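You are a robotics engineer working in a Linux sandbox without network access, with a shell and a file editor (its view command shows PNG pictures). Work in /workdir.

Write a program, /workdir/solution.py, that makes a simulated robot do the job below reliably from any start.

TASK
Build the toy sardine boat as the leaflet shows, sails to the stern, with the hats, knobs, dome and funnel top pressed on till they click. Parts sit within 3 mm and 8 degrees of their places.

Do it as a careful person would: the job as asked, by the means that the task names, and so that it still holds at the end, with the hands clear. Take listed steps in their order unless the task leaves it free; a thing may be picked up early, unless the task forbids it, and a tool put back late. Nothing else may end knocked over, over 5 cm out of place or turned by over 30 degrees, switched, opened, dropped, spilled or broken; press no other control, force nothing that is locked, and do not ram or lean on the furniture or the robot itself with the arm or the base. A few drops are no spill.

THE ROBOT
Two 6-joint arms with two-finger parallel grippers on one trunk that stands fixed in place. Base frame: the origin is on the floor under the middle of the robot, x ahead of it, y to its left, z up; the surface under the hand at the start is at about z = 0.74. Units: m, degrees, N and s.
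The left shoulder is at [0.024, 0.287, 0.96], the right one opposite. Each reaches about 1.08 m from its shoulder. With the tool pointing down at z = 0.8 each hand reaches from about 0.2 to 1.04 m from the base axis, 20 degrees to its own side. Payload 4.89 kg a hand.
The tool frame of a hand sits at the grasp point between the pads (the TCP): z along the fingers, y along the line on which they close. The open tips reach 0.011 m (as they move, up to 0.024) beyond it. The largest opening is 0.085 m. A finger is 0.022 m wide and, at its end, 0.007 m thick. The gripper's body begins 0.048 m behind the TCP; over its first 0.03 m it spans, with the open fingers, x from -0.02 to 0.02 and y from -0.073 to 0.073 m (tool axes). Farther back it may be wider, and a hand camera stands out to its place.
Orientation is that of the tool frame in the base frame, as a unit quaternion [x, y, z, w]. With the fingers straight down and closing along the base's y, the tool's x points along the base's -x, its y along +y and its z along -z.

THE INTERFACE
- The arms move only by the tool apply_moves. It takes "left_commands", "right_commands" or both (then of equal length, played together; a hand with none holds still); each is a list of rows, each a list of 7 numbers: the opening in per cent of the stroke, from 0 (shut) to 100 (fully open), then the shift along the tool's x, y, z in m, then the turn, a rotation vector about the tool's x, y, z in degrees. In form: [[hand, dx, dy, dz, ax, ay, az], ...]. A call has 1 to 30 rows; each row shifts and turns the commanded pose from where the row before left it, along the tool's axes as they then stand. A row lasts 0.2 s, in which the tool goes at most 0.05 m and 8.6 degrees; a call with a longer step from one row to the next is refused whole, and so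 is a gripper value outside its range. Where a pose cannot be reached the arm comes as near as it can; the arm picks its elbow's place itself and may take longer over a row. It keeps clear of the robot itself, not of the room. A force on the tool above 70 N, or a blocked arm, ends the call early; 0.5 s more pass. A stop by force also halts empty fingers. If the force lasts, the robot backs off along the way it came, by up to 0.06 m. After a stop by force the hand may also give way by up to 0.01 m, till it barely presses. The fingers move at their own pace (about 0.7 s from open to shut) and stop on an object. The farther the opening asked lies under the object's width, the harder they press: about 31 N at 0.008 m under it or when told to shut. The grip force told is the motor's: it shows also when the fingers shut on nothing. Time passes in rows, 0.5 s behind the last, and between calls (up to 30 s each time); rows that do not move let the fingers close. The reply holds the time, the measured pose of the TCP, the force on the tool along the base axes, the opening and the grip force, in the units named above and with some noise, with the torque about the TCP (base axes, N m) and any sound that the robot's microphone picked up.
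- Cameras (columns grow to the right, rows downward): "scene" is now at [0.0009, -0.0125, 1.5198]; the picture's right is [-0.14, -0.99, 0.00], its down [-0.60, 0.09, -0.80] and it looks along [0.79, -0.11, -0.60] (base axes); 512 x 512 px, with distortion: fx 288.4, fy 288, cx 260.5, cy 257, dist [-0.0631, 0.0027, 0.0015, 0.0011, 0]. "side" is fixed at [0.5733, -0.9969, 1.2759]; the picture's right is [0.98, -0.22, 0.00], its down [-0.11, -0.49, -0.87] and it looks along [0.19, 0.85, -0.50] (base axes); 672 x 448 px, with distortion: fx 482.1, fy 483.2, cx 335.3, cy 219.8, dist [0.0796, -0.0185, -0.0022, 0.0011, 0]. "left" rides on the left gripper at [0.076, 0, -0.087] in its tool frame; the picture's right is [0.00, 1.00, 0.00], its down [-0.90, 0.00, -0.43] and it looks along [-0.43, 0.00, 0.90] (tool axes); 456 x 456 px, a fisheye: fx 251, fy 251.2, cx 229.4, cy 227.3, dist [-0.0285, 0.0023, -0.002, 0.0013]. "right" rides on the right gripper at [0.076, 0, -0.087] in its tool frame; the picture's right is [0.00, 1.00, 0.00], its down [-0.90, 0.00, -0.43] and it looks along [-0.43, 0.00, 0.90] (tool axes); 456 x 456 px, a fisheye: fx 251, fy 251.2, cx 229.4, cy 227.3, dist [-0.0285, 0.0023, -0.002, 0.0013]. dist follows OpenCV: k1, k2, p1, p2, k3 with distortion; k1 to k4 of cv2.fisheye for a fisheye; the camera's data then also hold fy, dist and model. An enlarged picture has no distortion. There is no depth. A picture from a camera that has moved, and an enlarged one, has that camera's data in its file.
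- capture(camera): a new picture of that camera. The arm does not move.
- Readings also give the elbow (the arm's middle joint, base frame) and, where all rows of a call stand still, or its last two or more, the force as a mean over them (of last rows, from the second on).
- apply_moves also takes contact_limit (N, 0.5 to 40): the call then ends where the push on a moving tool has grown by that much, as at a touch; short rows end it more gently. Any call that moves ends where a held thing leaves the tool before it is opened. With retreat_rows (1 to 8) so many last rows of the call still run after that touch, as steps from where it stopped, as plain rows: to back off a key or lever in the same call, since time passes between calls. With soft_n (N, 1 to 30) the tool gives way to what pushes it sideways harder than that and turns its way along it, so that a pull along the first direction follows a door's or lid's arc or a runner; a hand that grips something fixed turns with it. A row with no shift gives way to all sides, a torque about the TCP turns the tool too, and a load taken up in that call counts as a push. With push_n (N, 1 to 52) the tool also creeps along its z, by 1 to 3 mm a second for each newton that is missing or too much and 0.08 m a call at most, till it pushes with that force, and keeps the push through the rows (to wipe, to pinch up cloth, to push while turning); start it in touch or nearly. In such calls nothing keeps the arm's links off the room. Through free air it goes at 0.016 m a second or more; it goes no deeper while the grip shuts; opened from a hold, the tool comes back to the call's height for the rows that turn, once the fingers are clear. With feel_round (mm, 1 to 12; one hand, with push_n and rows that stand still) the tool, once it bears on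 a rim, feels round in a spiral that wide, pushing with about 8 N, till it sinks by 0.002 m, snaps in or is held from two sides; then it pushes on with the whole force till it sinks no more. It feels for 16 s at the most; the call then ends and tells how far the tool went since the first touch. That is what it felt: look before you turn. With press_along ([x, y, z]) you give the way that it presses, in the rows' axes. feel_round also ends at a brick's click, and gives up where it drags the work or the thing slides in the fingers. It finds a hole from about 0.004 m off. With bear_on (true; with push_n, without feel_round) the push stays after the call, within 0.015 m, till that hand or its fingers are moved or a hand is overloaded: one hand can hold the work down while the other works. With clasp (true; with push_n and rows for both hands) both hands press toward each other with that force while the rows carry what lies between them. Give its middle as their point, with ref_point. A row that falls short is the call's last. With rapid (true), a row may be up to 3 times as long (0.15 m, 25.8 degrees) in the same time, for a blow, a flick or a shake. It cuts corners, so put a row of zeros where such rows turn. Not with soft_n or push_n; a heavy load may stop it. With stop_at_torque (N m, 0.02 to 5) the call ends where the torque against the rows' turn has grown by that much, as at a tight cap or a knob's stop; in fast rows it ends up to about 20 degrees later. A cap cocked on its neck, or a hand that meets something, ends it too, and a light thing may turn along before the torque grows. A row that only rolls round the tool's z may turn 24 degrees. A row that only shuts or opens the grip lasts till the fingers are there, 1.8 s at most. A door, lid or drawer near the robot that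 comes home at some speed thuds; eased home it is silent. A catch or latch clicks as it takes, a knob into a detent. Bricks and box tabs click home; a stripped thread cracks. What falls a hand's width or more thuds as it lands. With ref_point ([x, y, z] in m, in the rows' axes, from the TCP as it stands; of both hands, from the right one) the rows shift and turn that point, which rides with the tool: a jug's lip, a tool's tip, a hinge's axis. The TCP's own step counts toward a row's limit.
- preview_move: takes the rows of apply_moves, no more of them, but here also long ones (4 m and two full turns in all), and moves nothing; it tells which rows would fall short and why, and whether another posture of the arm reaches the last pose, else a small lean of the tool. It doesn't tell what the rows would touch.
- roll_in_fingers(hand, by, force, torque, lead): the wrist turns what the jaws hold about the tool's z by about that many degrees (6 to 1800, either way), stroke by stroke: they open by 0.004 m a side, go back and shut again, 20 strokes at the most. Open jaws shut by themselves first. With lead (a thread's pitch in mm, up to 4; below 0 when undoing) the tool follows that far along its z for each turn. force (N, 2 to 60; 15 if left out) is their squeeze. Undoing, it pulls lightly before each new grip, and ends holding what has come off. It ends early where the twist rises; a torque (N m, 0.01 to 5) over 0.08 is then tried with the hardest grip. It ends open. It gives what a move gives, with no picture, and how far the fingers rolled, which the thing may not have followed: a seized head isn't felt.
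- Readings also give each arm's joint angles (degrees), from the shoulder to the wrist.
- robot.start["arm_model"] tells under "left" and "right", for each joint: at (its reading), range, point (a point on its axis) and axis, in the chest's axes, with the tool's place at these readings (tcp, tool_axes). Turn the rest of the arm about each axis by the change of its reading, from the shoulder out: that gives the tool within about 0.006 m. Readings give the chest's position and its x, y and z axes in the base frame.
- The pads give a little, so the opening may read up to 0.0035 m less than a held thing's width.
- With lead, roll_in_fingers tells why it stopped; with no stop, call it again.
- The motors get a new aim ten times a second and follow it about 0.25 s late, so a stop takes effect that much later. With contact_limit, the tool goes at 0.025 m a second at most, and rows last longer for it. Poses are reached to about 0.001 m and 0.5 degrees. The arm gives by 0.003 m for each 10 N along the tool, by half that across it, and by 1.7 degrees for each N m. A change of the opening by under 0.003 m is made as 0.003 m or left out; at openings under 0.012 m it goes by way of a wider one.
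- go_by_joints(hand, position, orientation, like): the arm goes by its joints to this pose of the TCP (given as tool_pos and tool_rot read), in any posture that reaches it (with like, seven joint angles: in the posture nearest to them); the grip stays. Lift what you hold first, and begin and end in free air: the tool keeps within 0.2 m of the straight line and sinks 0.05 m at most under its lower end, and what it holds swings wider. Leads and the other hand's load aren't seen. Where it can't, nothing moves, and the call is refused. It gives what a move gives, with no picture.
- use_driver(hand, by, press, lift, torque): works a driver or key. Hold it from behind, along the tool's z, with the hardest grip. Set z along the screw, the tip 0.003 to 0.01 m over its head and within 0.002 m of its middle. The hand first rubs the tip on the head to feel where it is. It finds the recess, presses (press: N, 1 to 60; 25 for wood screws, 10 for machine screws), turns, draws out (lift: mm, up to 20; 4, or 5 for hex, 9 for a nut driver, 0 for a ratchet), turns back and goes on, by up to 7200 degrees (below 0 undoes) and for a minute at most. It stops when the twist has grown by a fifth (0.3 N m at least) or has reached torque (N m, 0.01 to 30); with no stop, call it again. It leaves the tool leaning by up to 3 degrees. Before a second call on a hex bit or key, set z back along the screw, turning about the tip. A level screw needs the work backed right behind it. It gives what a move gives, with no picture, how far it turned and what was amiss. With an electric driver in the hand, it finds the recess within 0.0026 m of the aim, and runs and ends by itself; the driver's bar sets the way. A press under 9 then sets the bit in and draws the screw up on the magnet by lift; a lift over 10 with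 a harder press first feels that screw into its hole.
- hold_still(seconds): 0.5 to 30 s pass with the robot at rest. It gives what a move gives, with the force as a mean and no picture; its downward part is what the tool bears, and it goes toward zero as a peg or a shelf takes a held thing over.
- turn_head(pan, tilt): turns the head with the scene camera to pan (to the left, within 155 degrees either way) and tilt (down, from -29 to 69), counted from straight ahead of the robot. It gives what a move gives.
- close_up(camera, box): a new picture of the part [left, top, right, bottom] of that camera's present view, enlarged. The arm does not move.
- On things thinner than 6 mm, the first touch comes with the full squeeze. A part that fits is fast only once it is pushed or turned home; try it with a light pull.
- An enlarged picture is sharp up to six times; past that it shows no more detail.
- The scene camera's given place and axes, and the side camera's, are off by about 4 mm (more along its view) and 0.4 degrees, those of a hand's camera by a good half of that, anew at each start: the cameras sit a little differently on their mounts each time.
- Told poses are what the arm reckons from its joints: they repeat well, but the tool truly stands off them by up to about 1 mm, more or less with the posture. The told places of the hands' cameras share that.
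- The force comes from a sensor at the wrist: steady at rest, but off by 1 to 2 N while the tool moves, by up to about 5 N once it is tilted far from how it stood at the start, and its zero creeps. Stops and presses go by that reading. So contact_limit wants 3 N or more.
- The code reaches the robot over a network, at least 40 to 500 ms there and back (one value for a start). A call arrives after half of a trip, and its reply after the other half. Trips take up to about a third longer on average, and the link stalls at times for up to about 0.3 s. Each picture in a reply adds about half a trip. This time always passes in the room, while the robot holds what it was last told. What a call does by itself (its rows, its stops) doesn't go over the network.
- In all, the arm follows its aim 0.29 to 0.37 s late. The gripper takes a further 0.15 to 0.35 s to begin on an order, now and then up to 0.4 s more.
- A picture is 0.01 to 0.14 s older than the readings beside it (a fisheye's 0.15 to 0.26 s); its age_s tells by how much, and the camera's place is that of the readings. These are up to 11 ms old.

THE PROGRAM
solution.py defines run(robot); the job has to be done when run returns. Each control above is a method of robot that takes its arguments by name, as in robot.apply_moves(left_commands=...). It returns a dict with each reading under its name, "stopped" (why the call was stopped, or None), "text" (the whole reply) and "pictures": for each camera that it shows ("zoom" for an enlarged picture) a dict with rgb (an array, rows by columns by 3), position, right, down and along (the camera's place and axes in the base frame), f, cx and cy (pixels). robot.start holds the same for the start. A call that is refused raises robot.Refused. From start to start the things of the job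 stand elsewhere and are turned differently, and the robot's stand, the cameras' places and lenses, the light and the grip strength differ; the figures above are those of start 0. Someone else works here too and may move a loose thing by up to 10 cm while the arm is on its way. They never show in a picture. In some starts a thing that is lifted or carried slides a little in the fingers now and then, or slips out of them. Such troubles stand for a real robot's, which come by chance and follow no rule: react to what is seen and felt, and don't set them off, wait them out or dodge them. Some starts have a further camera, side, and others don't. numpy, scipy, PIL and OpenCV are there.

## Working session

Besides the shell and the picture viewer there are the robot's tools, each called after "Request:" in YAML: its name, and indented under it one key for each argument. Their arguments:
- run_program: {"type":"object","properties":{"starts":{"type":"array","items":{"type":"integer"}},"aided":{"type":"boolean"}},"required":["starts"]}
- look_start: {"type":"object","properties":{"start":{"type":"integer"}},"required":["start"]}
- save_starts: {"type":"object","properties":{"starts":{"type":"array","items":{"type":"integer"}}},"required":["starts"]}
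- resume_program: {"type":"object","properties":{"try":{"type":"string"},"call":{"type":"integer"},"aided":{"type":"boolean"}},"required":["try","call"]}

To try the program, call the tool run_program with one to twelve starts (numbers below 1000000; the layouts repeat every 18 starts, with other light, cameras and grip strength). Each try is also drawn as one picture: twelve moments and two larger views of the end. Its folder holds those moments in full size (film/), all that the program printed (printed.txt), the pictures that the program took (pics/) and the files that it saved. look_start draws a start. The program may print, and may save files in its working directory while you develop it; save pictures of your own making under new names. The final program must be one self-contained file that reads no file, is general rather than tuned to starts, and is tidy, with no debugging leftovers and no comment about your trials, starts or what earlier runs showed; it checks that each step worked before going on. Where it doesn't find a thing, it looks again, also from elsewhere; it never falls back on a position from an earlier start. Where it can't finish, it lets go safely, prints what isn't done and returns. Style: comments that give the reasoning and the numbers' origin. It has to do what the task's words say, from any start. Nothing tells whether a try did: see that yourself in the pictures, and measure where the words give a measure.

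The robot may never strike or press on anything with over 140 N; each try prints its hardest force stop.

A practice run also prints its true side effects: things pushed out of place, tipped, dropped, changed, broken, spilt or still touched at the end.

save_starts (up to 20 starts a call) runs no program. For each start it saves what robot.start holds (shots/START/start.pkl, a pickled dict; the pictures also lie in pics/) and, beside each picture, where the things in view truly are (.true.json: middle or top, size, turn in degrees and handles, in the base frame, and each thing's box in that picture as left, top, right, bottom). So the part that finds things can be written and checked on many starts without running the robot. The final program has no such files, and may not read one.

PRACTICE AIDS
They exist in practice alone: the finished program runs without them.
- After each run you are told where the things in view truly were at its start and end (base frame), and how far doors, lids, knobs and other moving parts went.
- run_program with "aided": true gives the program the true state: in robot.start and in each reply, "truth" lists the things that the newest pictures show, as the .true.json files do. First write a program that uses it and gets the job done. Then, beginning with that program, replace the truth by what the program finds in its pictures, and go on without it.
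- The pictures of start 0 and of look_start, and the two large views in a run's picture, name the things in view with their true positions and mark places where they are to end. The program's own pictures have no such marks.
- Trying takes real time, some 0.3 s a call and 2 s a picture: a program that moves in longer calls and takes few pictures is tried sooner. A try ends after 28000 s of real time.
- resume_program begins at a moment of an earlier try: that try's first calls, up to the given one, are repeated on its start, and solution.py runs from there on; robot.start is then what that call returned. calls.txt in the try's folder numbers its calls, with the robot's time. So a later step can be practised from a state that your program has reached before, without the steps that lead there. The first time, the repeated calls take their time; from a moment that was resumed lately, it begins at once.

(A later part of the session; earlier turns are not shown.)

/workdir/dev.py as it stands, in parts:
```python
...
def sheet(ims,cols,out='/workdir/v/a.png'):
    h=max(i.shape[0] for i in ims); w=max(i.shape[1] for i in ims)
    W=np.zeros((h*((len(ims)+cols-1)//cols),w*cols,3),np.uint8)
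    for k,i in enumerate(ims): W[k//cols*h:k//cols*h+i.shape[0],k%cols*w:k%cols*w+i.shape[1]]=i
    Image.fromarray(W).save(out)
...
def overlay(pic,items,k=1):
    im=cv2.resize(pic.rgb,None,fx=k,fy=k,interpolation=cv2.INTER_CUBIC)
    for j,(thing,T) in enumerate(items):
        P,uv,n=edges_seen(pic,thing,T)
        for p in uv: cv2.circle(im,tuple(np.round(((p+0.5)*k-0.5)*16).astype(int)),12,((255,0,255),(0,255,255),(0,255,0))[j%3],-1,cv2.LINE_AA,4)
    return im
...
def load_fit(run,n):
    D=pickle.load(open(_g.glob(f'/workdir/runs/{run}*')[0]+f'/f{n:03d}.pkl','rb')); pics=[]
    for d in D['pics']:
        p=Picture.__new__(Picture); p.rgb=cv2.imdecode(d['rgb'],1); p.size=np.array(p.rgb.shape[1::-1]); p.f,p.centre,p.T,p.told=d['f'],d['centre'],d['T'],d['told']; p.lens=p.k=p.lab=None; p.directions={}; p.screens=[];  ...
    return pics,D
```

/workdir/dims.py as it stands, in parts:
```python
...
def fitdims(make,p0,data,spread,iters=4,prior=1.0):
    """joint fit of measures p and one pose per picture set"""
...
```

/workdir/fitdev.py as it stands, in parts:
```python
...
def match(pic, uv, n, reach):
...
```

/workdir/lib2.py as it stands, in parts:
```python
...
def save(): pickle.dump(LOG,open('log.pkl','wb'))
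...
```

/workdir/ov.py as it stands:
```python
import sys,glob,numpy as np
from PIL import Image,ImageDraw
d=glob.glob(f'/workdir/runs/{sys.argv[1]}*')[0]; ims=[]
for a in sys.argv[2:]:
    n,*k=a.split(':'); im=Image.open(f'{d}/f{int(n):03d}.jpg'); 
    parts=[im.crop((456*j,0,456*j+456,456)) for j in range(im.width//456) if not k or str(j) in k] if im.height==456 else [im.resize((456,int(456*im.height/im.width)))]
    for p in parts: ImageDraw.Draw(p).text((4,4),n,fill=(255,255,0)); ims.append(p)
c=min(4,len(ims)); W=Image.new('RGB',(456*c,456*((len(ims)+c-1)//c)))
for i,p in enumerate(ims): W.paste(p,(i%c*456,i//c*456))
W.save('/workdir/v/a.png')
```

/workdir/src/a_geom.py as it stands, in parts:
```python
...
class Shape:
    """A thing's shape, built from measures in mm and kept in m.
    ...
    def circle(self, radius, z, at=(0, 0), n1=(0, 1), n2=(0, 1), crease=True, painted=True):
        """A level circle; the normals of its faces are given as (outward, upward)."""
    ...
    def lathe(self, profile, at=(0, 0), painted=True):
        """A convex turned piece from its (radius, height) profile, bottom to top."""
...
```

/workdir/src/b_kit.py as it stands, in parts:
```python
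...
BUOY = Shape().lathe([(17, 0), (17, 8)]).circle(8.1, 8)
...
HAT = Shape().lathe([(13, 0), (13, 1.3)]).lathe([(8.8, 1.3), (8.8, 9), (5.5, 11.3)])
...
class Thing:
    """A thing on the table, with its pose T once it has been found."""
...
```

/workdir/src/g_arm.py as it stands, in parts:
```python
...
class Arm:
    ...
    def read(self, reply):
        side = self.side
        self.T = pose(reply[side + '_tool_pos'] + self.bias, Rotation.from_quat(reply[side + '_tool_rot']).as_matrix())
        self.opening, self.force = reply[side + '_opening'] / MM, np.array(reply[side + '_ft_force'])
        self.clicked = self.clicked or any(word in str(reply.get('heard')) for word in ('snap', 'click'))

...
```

```bash
cd /workdir && sed -n '/== mizzen sail/,/== blue/p' runs/019_start211/log.txt | grep -v "n=[234]  " | cut -c1-150 | head -90; for s in 201 202 203 204 205 206 208 210; do grep -A1 "pick m.* sail" runs/019_start$s/log.txt | cut -c1-100; done
```

```text
== mizzen sail call 332 t=1366
 pick mizzen sail left (180, 10, 105, 0, 0) tw 0 pitch -0 at [838.5 393.  752.1] call 332
   locate mizzen sail s=0.78 d= [ 0.1  0.5  0.7 -0.3  0.3 -0.2] f075
     l n=11 [4]  z=882.6 short [0.1 0.4 0.4] F [1.6 0.8 0.5] open 20.1
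 put on hull call 339
   refine mizzen sail s=0.76 d= [ 0.3 -0.1  1.5  0.3 -0.2 -0.2] f076
   locate boat s=0.93 d= [ 0.8  0.1 -0.8  0.3 -0.1  0. ] f077
     l n=13 [5] stop z=911.9 short [0.1 0.5 3.5] F [2.2 1.1 1.7] open 10.0
   refine mizzen sail s=0.80 d= [-0.  -0.6  0.3 -0.2  0.  -0.4] f078
   locate boat s=0.92 d= [ 0.1  0.1 -0.3  0.  -0.  -0. ] f079
     l n=13 [5] stop z=911.6 short [ 0.2 -0.4  3.4] F [ 1.3  1.4 -0.3] open 10.0
   refine mizzen sail s=0.77 d= [-0.1  0.2  0.   0.1  0.1 -0.5] f080
   locate boat s=0.91 d= [ 0.   0.2 -0.4  0.1  0.   0. ] f081
     l n=14 [5] stop z=911.4 short [-0.3  0.3  3.9] F [1.3 1.3 0.6] open 10.0
   refine mizzen sail s=0.83 d= [ 0.   0.6  0.4  0.4 -0.  -0.7] f082
   locate boat s=0.92 d= [ 0.2 -0.3 -0.5  0.2 -0.  -0. ] f083
     l n=13 [5] stop z=916.8 short [-0.4 -0.2  9.2] F [ 2.1  0.7 -1. ] open 10.0
     l n=4 [5] stop z=912.8 short [ 0.1 -0.1  5.1] F [ 1.5  1.1 -0.1] open 10.0
     l n=3 [5] stop z=911.4 short [-0.1 -0.1  3.9] F [1.5 1.5 1.2] open 10.0
   refine mizzen sail s=0.81 d= [-0.2 -1.1 -0.3 -0.7  0.1 -1.2] f084
   locate boat s=0.94 d= [-0.1  0.2  0.1  0.  -0.  -0. ] f085
     l n=13 [5] stop z=928.1 short [-0.2  0.  20.1] F [1.  1.9 1.1] open 10.0
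     l n=7 [5] stop z=911.5 short [ 0.1 -0.2  2.7] F [1.  1.3 0.8] open 10.0
   refine mizzen sail s=0.78 d= [-0.1  1.   0.6  0.6  0.1 -3.3] f086
   locate boat s=0.93 d= [ 0.2 -0.  -0.5  0.1  0.  -0. ] f087
     l n=14 [5] stop z=928.1 short [ 0.6 -0.2 21.5] F [1.3 0.9 1.5] open 10.0
   refine mizzen sail s=0.66 d= [ 1.1 -0.8 -0.1 -0.5 -0.6 -1.7] f088
   refine mizzen sail s=0.79 d= [ 1.4 -2.9 -3.1 -2.4 -0.8  1.9] f089
   refine mizzen sail s=0.57 d= [  2.5 -11.4  -6.3  -7.6  -1.5  -0.5] f090
   refine mizzen sail s=0.43 d= [  2.9 -18.2  -7.9 -11.6  -1.7  -0.2] f091
   locate boat s=0.92 d= [-0.2 -0.1  0.1  0.  -0.1 -0.1] f092
     l n=14 [5] stop z=931.3 short [ 0.3  0.7 21.3] F [0.8 0.4 0.5] open 10.0
   refine mizzen sail s=0.71 d= [-0.7  0.3  0.5  0.4  0.4  2.7] f093
   locate boat s=0.91 d= [-0.2  0.1 -0.1 -0.   0.1  0.1] f094
     l n=13 [5]  z=910.9 short [0.1 0.1 1.3] F [2.1 1.9 3.1] open 10.0
   locate mizzen sail s=0.91 d= [ 0.2 -0.5  1.2 -1.7 -0.1 -0.2] f095
== main sail call 444 t=1853
 pick main sail right (180, 10, 155, 0, 0) tw 0 pitch 24 at [ 889.5 -275.2  751.9] call 444
   locate main sail s=0.87 d= [ 0.   1.2 -0.1  0.4  0.7 -0. ] f096
     r n=11 [4]  z=934.1 short [-0.2  0.7  0.4] F [1.2 0.3 0.3] open 20.4
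 put on hull call 452
   refine main sail s=0.82 d= [ 0.  -0.1  1.9  1.3  0.   0.7] f097
   locate boat s=0.81 d= [-1.   1.7  1.9 -0.3 -0.3 -0. ] f098
   refine main sail s=0.81 d= [-0.  -0.2  0.4  0.3 -0.   1.3] f099
   locate boat s=0.82 d= [-0.1 -0.4  0.5 -0.1 -0.1  0. ] f100
     r n=13 [5] stop z=980.0 short [-0.1  0.2 18.7] F [2.6 0.6 0.1] open 10.0
     r n=7 [5] stop z=969.5 short [ 0.  -0.3  8.1] F [ 2.7  0.3 -0.8] open 10.0
     r n=4 [5] stop z=968.5 short [ 0.3 -0.3  6.9] F [ 2.5 -0.2 -0.3] open 10.0
   refine main sail s=0.78 d= [-0.  -0.9 -0.2 -0.4  0.  -0.3] f101
   locate boat s=0.81 d= [ 0.1  0.5 -0.3  0.  -0.  -0.1] f102
     r n=13 [5]  z=964.0 short [0.1 0.3 2.2] F [1.9 0.3 4.2] open 10.0
   locate main sail s=0.92 d= [-0.1 -0.8  1.  -1.3  0.1  0.1] f103
== blue knob call 487 t=2029
 pick mizzen sail left (180, 10, 105, 0, 0) tw 0 pitch -1 at [799.  339.4 752.1] call 298
   locate mizzen sail s=0.75 d= [-0.7 -0.6  0.7 -0.3  0.3 -0. ] f065
--
 pick main sail right (180, 10, 155, 0, 0) tw 0 pitch 23 at [ 825.  -315.6  752. ] call 314
   locate main sail s=0.86 d= [-0.4  1.4 -0.1 -0.1  0.   0.2] f069
 pick mizzen sail left (180, 10, 105, 0, 0) tw 0 pitch -1 at [855.4 283.6 752.2] call 293
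   locate mizzen sail s=0.74 d= [-3.7 -3.   0.1  0.2  0.3  0.1] f061
--
 pick main sail right (180, 10, 155, 0, 0) tw 0 pitch 14 at [ 945.5 -399.   752. ] call 317
   locate main sail s=0.81 d= [-0.1 -0.7  0.1  0.1  0.3  0.2] f069
 pick mizzen sail left (105, 10, 123.5, 0, 0) tw 0 pitch 15 at [950.  350.6 752.2] call 294
   locate mizzen sail s=0.78 d= [-1.   0.5  0.4  0.4  0.1 -0.6] f064
--
 pick main sail right (90, 10, 173.5, 0, 0) tw 0 pitch 25 at [ 744.1 -254.1  752. ] call 310
   locate main sail s=0.70 d= [ 0.3  0.7 -0.1 -0.   0.2  0. ] f071
 pick mizzen sail left (180, 10, 105, 0, 0) tw 0 pitch -1 at [829.6 361.1 752.1] call 274
   locate mizzen sail s=0.74 d= [-1.7 -0.   0.3  0.2  0.1  0. ] f063
--
 pick main sail right (105, 10, 173.5, 0, 0) tw 0 pitch 15 at [ 892.8 -371.2  751.9] call 292
   locate main sail s=0.69 d= [-0.6 -2.8  1.2  0.1  0.   0.1] f067
 pick mizzen sail left (210, 10, 123.5, 0, 0) tw 0 pitch 35 at [854.2 408.7 752.1] call 371
   locate mizzen sail s=0.76 d= [ 0.5 -0.6 -0.2 -0.2  0.5 -0.1] f076
--
 pick main sail right (180, 10, 155, 0, 0) tw 0 pitch 33 at [ 969.3 -150.8  751.9] call 390
   locate main sail s=0.89 d= [ 0.3 -0.4  0.  -0.  -0.  -0.2] f083
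--
 pick main sail left (180, 10, 155, 0, 0) tw 0 pitch 55 at [ 970.9 -151.5  751.5] call 405
   locate main sail s=0.82 d= [ 0.3 -0.2 -0.1  0.8  1.3 -0.8] f086
 pick mizzen sail left (180, 10, 105, 0, 0) tw 0 pitch -0 at [831.2 455.9 752.1] call 265
   locate mizzen sail s=0.71 d= [-0.3  0.4 -0.1 -0.5  1.  -0.2] f069
--
 pick main sail right (180, 10, 155, 0, 0) tw 0 pitch 34 at [ 888.6 -165.   752. ] call 282
   locate main sail s=0.84 d= [-0.  -1.1 -0.7 -0.   0.3  0.2] f073
 pick mizzen sail left (60, 10, 123.5, 0, 0) tw 0 pitch 15 at [742.5 192.5 751.9] call 306
   locate mizzen sail s=0.74 d= [ 0.4  0.4 -0.4  0.1  0.1 -0.1] f065
--
 pick main sail right (90, 10, 173.5, 0, 0) tw 0 pitch 25 at [ 905.9 -368.7  752. ] call 324
   locate main sail s=0.67 d= [-0.7 -0.8  0.3  0.1  0.1  0.3] f072
 pick mizzen sail left (105, 10, 123.5, 0, 0) tw 0 pitch 25 at [935.7 272.8 752.1] call 341
   locate mizzen sail s=0.72 d= [-1.2  0.8 -0.6 -0.   0.3 -0.1] f070
--
 pick main sail right (105, 10, 173.5, 0, 0) tw 0 pitch 24 at [ 901.2 -365.3  752. ] call 358
   locate main sail s=0.69 d= [-0.6 -0.1 -0.1  0.  -0.2  0. ] f074
```

```bash
cd /workdir && cat > stats2.py <<'E'
import sys,glob,re,collections,numpy as np
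S=collections.defaultdict(list)
for d in sorted(glob.glob(f'/workdir/runs/{sys.argv[1]}*')):
    L=open(d+'/log.txt').read().split('\n')
    for i,l in enumerate(L):
        m=re.match(r'   (refine|locate) (.*) s=([\d.]+) d= \[(.*)\] (f\d+)',l)
        if not m: continue
        v=np.array(m[4].split(),float); kind='sight' if L[i-1].startswith(' pick') else 'hold' if m[1]=='refine' and L[i-1].startswith(' put') else 'host' if L[i-1].startswith('   refine') and m[1]=='locate' else 'sure' if m[1]=='locate' else None
        if kind: S[m[2].replace('aft ','').replace('fore ','').replace('green ','').replace('red ',''),kind].append(float(m[3]))
        if kind=='hold' and (np.abs(v[:3]).max()>2 or np.abs(v[3:]).max()>2.5 or float(m[3])<0.65): print(d[-3:],l)
for n in sorted({k[0] for k in S}):
    print(f'{n:22s}',' | '.join(f'{k} {min(S[n,k]):.2f} {np.median(S[n,k]):.2f}' for k in ('sight','hold','host','sure') if S.get((n,k))))
E
python3 stats2.py 019; cat dims.py
```

```text
200    refine main sail s=0.64 d= [ 0.   1.8 -0.5  0.6 -0.  -0.1] f073
200    refine main sail s=0.57 d= [ 0.6  0.3  0.6  0.1 -0.3 -0. ] f113
201    refine green lamp s=0.86 d= [ 1.8  0.4 -2.2  0.3 -0.7  0. ] f044
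201    refine skipper s=0.88 d= [ 0.1 -0.2 -2.3 -0.2 -0.1 -0. ] f052
201    refine mizzen sail s=0.84 d= [ 0.5  0.  -2.6  0.2 -0.3 -0. ] f066
202    refine funnel s=0.88 d= [ 2.7 -0.8 -0.6  0.3  1.4  0. ] f016
202    refine green lamp s=0.82 d= [ 2.   0.4 -3.3  0.5 -1.6  0. ] f038
202    refine red lamp s=0.85 d= [ 2.1 -0.1 -3.1  0.  -1.5 -0. ] f042
202    refine mizzen sail s=0.76 d= [-0.   0.8  0.3  0.7 -0.   5.3] f062
203    refine mizzen sail s=0.62 d= [ 1.1  0.5 -0.2  0.2 -0.4  0.5] f065
203    refine main sail s=0.58 d= [ 0.2  0.3  0.6  0.1 -0.1 -0.1] f072
204    refine main sail s=0.59 d= [-1.3 -0.5  0.1 -0.2  0.4 -0.1] f068
205    refine blue knob s=0.51 d= [ 0.5 -0.3  0.3 -0.  -0.1 -0. ] f101
206    refine funnel s=0.78 d= [ 1.2 -0.1 -2.2  0.2  2.   0. ] f016
207    refine aft sardine block s=0.96 d= [ 0.3 -1.1 -1.6 -3.9 -1.2  0.1] f032
208    refine green lamp s=0.77 d= [ 2.2 -0.1 -3.   0.  -1.2 -0. ] f042
208    refine main sail s=0.63 d= [-0.3 -0.5  0.1 -0.1  0.1 -0.1] f073
209    refine funnel top s=0.37 d= [ 0.4 -1.1  2.3 -1.1 -0.5 -0. ] f027
210    refine funnel s=0.86 d= [ 2.2 -0.6 -0.6  0.6  1.1 -0. ] f023
210    refine main sail s=0.63 d= [-0.4 -0.1  0.5 -0.  -0.1 -0.1] f075
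blue knob              sight 0.45 0.94 | hold 0.51 0.93 | sure 1.00 1.00
boat                   host 0.57 0.79 | sure 0.75 0.85
cabin                  sight 0.07 0.92 | hold 0.71 0.83 | sure 0.72 0.86
deckhand               sight 0.67 0.76 | hold 0.67 0.84 | host 0.00 0.84 | sure 0.79 0.86
funnel                 sight 0.62 0.68 | hold 0.76 0.86 | sure 0.67 0.89
funnel top             sight 0.90 0.94 | hold 0.37 0.84 | sure 0.98 1.00
gold knob              sight 0.02 0.89 | hold 0.88 0.93 | sure 0.96 0.96
hat                    sight 0.71 0.78 | hold 0.71 0.81
lamp                   sight 0.95 1.00 | hold 0.68 0.90 | sure 0.95 0.98
lifebuoy               sight 0.69 0.78 | hold 0.67 0.72 | sure 0.73 0.79
main sail              sight 0.67 0.82 | hold 0.57 0.77 | host 0.62 0.67 | sure 0.64 0.83
main sail's holder     host 0.93 0.94
mizzen sail            sight 0.71 0.74 | hold 0.62 0.75 | host 0.58 0.75 | sure 0.70 0.84
mizzen sail's holder   host 0.94 0.96
radar dome             sight 0.94 1.00 | hold 0.79 0.92 | sure 0.99 1.00
roof                   sight 0.75 0.96 | hold 0.77 0.86 | sure 0.74 0.85
sardine block          sight 0.94 1.00 | hold 0.76 0.97 | sure 0.98 1.00
skipper                sight 0.70 0.75 | hold 0.80 0.86 | host 0.78 0.91 | sure 0.76 0.81
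wheelhouse             sight 0.04 0.96 | hold 0.86 0.92 | sure 0.86 0.94
white hat              sight 0.67 0.73 | hold 0.70 0.79
exec(open('dev.py').read())
def fitdims(make,p0,data,spread,iters=4,prior=1.0):
    """joint fit of measures p and one pose per picture set"""
    p=np.array(p0,float); Ts=[T for _,T in data]
    for it in range(iters):
        th=Thing('x',make(*p),None); A=np.zeros((len(p),len(p))); b=np.zeros(len(p)); sup=[]
        alts=[make(*(p+0.01*e)) for e in np.eye(len(p))]
        for k,(pics,_) in enumerate(data):
            Ts[k],s=refine(pics,th,Ts[k],spread,reach=1*MM); sup.append(s); T=Ts[k]; J=[];r=[];W=[]
            for pic in pics:
                idx,_=th.shape.shown(apply(inverse(T),pic.T[:3,3])); E=th.shape.edges[idx]; ok=unhidden(pic,th,apply(T,E[:,:3])); idx=idx[ok]; E=E[ok]
                if len(E)<12: continue
                uv=pic.project(apply(T,E[:,:3])); n=unit(pic.project(apply(T,E[:,:3]+.1*MM*E[:,3:6]))-uv)[:,::-1]*(-1,1); sc=pic.scale(apply(T,E[:,:3].mean(0)))*MM
                off,cl=nearest_edges(cv2.GaussianBlur(colours(pic),(0,0),.9),uv,n,max(2,0.8*sc))
                cols=[]
                for a in alts:
                    Q=a.edges[:,:3]; from scipy.spatial import cKDTree; near=cKDTree(np.c_[Q,a.edges[:,6:12]*1e-3]).query(np.c_[E[:,:3],E[:,6:12]*1e-3])[1]
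                    cols.append(np.sum((pic.project(apply(T,Q[near]))-uv)*n,1)/0.01)
                cols+=[np.sum((pic.project(apply(nudged(T,e*1e-3/D6),E[:,:3]))-uv)*n,1)/1e-3 for e in np.eye(6)]
                J.append(np.column_stack(cols)); r.append(off); W.append(cl/(1+(off/max(1,.3*sc))**2)*(np.abs(J[-1][:,:len(p)]).max(1)<3*sc)/max(.4,.1*sc)**2*min(1,60/len(E)))
            if not J: continue
            J,r,W=np.vstack(J),np.concatenate(r),np.concatenate(W); H=J.T@(J*W[:,None]); g=J.T@(W*r); m=len(p); H[m:,m:]+=np.diag(1/np.array(spread)**2)
            K=H[:m,m:]@np.linalg.inv(H[m:,m:]); A+=H[:m,:m]-K@H[m:,:m]; b+=g[:m]-K@g[m:]
        C=np.linalg.inv(A+np.eye(len(p))/prior**2); p=p+C@b; print(p,np.sqrt(np.diag(C)),np.mean(sup).round(3))
    return p
def sets(run,name):
    out=[]; hull=Thing('hull',HULL,'wood',360); by={t.name:t for p in kit(hull) for t in (p,p.holder) if t}
    for l in open(_g.glob(f'runs/{run}*')[0]+'/log.txt'):
        if f' {name} s=' in l and float(l.split('s=')[1][:4])>.6:
            pics,D=load_fit(run,int(l.split()[-1][1:]))
            for p in pics: p.screens=[(by[n],T) for n,T in p.named if n in by and name not in n]; p.fing=[T for n,T in p.named if n=='fingers']
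            out.append((pics,D['T']))
    return out
```

```bash
cd /workdir && grep -n "lamp s=\|lifebuoy s=\|skipper s=\|white hat s=\|main sail s=" runs/019_start202/log.txt | cut -c1-100; python3 ov.py 019_start202 37 38:0 15 33 45 53 && cp v/a.png v/b.png; python3 ov.py 019_start209 26 27:0 28:0 && python3 -c "
from PIL import Image
a=Image.open('v/b.png');b=Image.open('v/a.png');a.paste(b.crop((456,0,1368,456)),(912,456));a.save('v/a.png')"; sed -n '/== funnel top/,/== aft/p' runs/019_start209/log.txt | cut -c1-120 | head -20
```

```text
107:   locate lifebuoy s=0.73 d= [-1.5 -1.1  1.   0.   0.  -1. ] f033
111:   refine lifebuoy s=0.71 d= [-0.2 -0.1 -0.2 -0.1  0.3 -0. ] f034
114:   locate lifebuoy s=0.78 d= [ 0.4  0.2  0.4 -0.2  0.4  0. ] f036
117:   locate green lamp s=1.00 d= [-1.  -0.7  0.6  0.   0.   2.8] f037
121:   refine green lamp s=0.82 d= [ 2.   0.4 -3.3  0.5 -1.6  0. ] f038
128:   locate green lamp s=1.00 d= [-2.2  0.5 -0.5  0.1 -0.3  1.6] f040
131:   locate red lamp s=1.00 d= [-1.  -1.   0.4  0.   0.   1.4] f041
135:   refine red lamp s=0.85 d= [ 2.1 -0.1 -3.1  0.  -1.5 -0. ] f042
143:   locate red lamp s=0.98 d= [-1.5  0.  -0.5  0.1  0.   0.9] f044
146:   locate skipper s=0.74 d= [-0.6 -0.6  0.2  0.  -0.  -0.8] f045
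150:   refine skipper s=0.83 d= [ 1.1 -0.3 -0.2 -0.1 -0.5 -0. ] f046
153:   locate skipper s=0.81 d= [-0.7  0.4 -0.  -0.2 -0.4  1. ] f048
174:   locate white hat s=0.74 d= [-1.7 -2.9  0.2  0.  -0.  -0.7] f055
178:   refine white hat s=0.77 d= [ 0.2 -0.  -0.2  0.  -0.   0. ] f056
179:   locate skipper s=0.97 d= [-0.4  0.4  0.5  0.1  0.3  0.4] f057
210:   locate main sail s=0.81 d= [-0.1 -0.7  0.1  0.1  0.3  0.2] f069
214:   refine main sail s=0.78 d= [ 0.4 -1.   1.7  0.6 -0.2 -0.1] f070
217:   locate main sail s=0.86 d= [ 0.1 -0.7  0.5 -1.4  0.2 -0. ] f072
238:   locate main sail s=0.65 d= [ 0.5 -0.1 -0.4 -1.5  0.2 -0.1] f078
240:   locate main sail s=0.62 d= [-0.5  0.3  0.6  0.1  0.  -0.1] f080
== funnel top call 112 t=571
 pick funnel top left (0, 25, 2, 0, 0) tw 0 pitch -15 at [742.3 129.8 740. ] call 112
   locate funnel top s=0.94 d= [ 0.2 -0.1 -0.5  0.   0.  -0.7] f026
     l n=6 [4]  z=768.3 short [ 0.2 -0.2  0.7] F [0.2 0.  0.9] open 35.7
     l n=2   z=768.4 short [ 0.2 -0.3  0.6] F [ 0.2 -0.3  1.1] open 24.8
 put on hull call 118
   refine funnel top s=0.37 d= [ 0.4 -1.1  2.3 -1.1 -0.5 -0. ] f027
   refine funnel top s=0.72 d= [-2.   7.1  2.8 34.2  9.8 -0.4] f028
   refine funnel top s=0.85 d= [-0.4  1.7  3.2  2.6  0.6 -0.1] f029
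   refine funnel top s=0.86 d= [-0.4  1.7  3.2  2.6  0.5 -0.2] f030
   locate boat s=0.79 d= [ 0.2  0.5 -0.2 -0.2  0.2 -0. ] f031
     l n=9 [5] stop z=888.4 short [-0.2  0.2  1.6] F [0.  0.2 0.9] open 24.8
     l n=3   z=888.3 short [-0.1  0.7  3.5] F [-0.9  1.9  5.3] open 24.8
     l n=3   z=888.1 short [-0.   0.9  6.5] F [-2.5  3.  11.7] open 24.8
     l n=3   z=888.0 short [0.4 0.8 8.5] F [-3.5  2.9 14.7] open 24.8
     l n=3   z=886.3 short [0.8 0.8 9.4] F [-1.8  3.  15. ] open 24.8 heard=snap
     l n=5   z=886.3 short [0. 0. 0.] F [0.  0.6 0.6] open 24.8
== aft sardine block call 130 t=630
```

View /workdir/v/a.png

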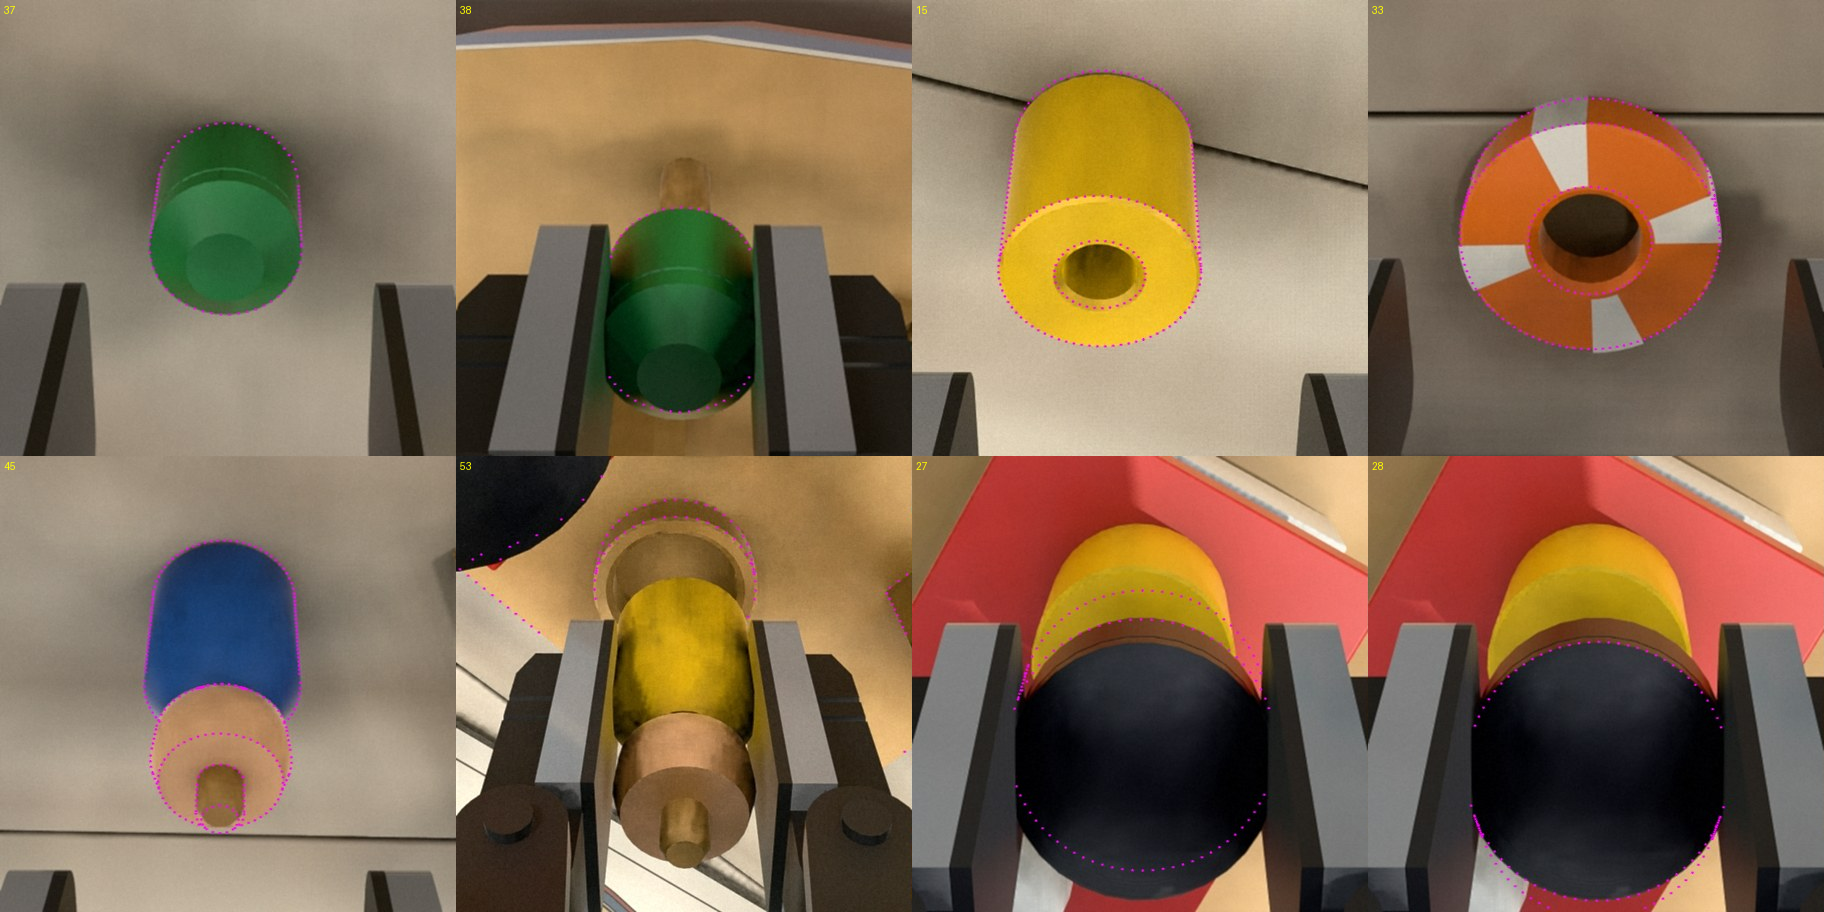

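```bash
cd /workdir && cat > t5.py <<'E'
exec(open('dims.py').read())
def sights(name,n=12):
    out=[]
    for d in sorted(_g.glob('runs/019*')):
        L=open(d+'/log.txt').read().split('\n')
        for a,l in zip(L,L[1:]):
            if a.startswith(' pick') and f'{name} s=' in l and float(l.split('s=')[1][:4])>.6:
                pics,D=load_fit(d[5:],int(l.split()[-1][1:])); out.append((pics,D['T']))
    return out[:n]
sp=(3,3,0.4,.05,.05,.01)
print('funnel'); fitdims(lambda r,c,h,q: Shape().lathe([(r-c,0),(r,c),(r,h-c),(r-c,h)]).circle(q,h),[11.9,.6,26,5.4],sights('funnel'),sp,3)
print('buoy'); fitdims(lambda r,c,h,q: Shape().lathe([(r-c,0),(r,c),(r,h-c),(r-c,h)]).circle(q,h),[17,.4,8,8.1],sights('lifebuoy'),sp,3)
print('hat'); fitdims(lambda r,t,q,h,u,v: Shape().lathe([(r,0),(r,t)]).lathe([(q,t),(q,h),(u,v)]),[13,1.3,8.8,9,5.5,11.3],sights('hat',20),sp,3)
S=sights('hat',24); ims=[]
th=Thing('',HAT,None)
for pics,T in S[:12:2]: ims+= [cv2.resize(overlay(pics[0],[(th,T)])[60:400,60:400],(456,456))]
th=Thing('',BUOY,None)
for pics,T in sights('lifebuoy')[:4:2]: ims+= [overlay(pics[0],[(th,T)])]
sheet(ims,4)
E
python3 t5.py
```

```text
funnel
[11.93  0.72 26.21  5.35] [0.01 0.03 0.05 0.01] 0.954
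[11.93  0.76 26.27  5.34] [0.01 0.02 0.05 0.01] 0.96
[11.93  0.77 26.29  5.32] [0.01 0.02 0.05 0.01] 0.961
buoy
[16.93  0.43  8.62  8.05] [0.02 0.03 0.06 0.01] 0.71
[16.92  0.5   8.88  8.02] [0.02 0.03 0.05 0.01] 0.768
[16.94  0.55  9.04  8.01] [0.02 0.03 0.05 0.01] 0.76
hat
[12.96  1.04  8.83  9.03  6.18 11.09] [0.01 0.02 0.01 0.02 0.32 0.19] 0.752
[13.    0.75  8.8   9.04  6.21 11.02] [0.01 0.02 0.01 0.03 0.21 0.13] 0.754
[13.05  0.48  8.77  9.01  6.23 10.94] [0.01 0.02 0.01 0.03 0.23 0.14] 0.85
```

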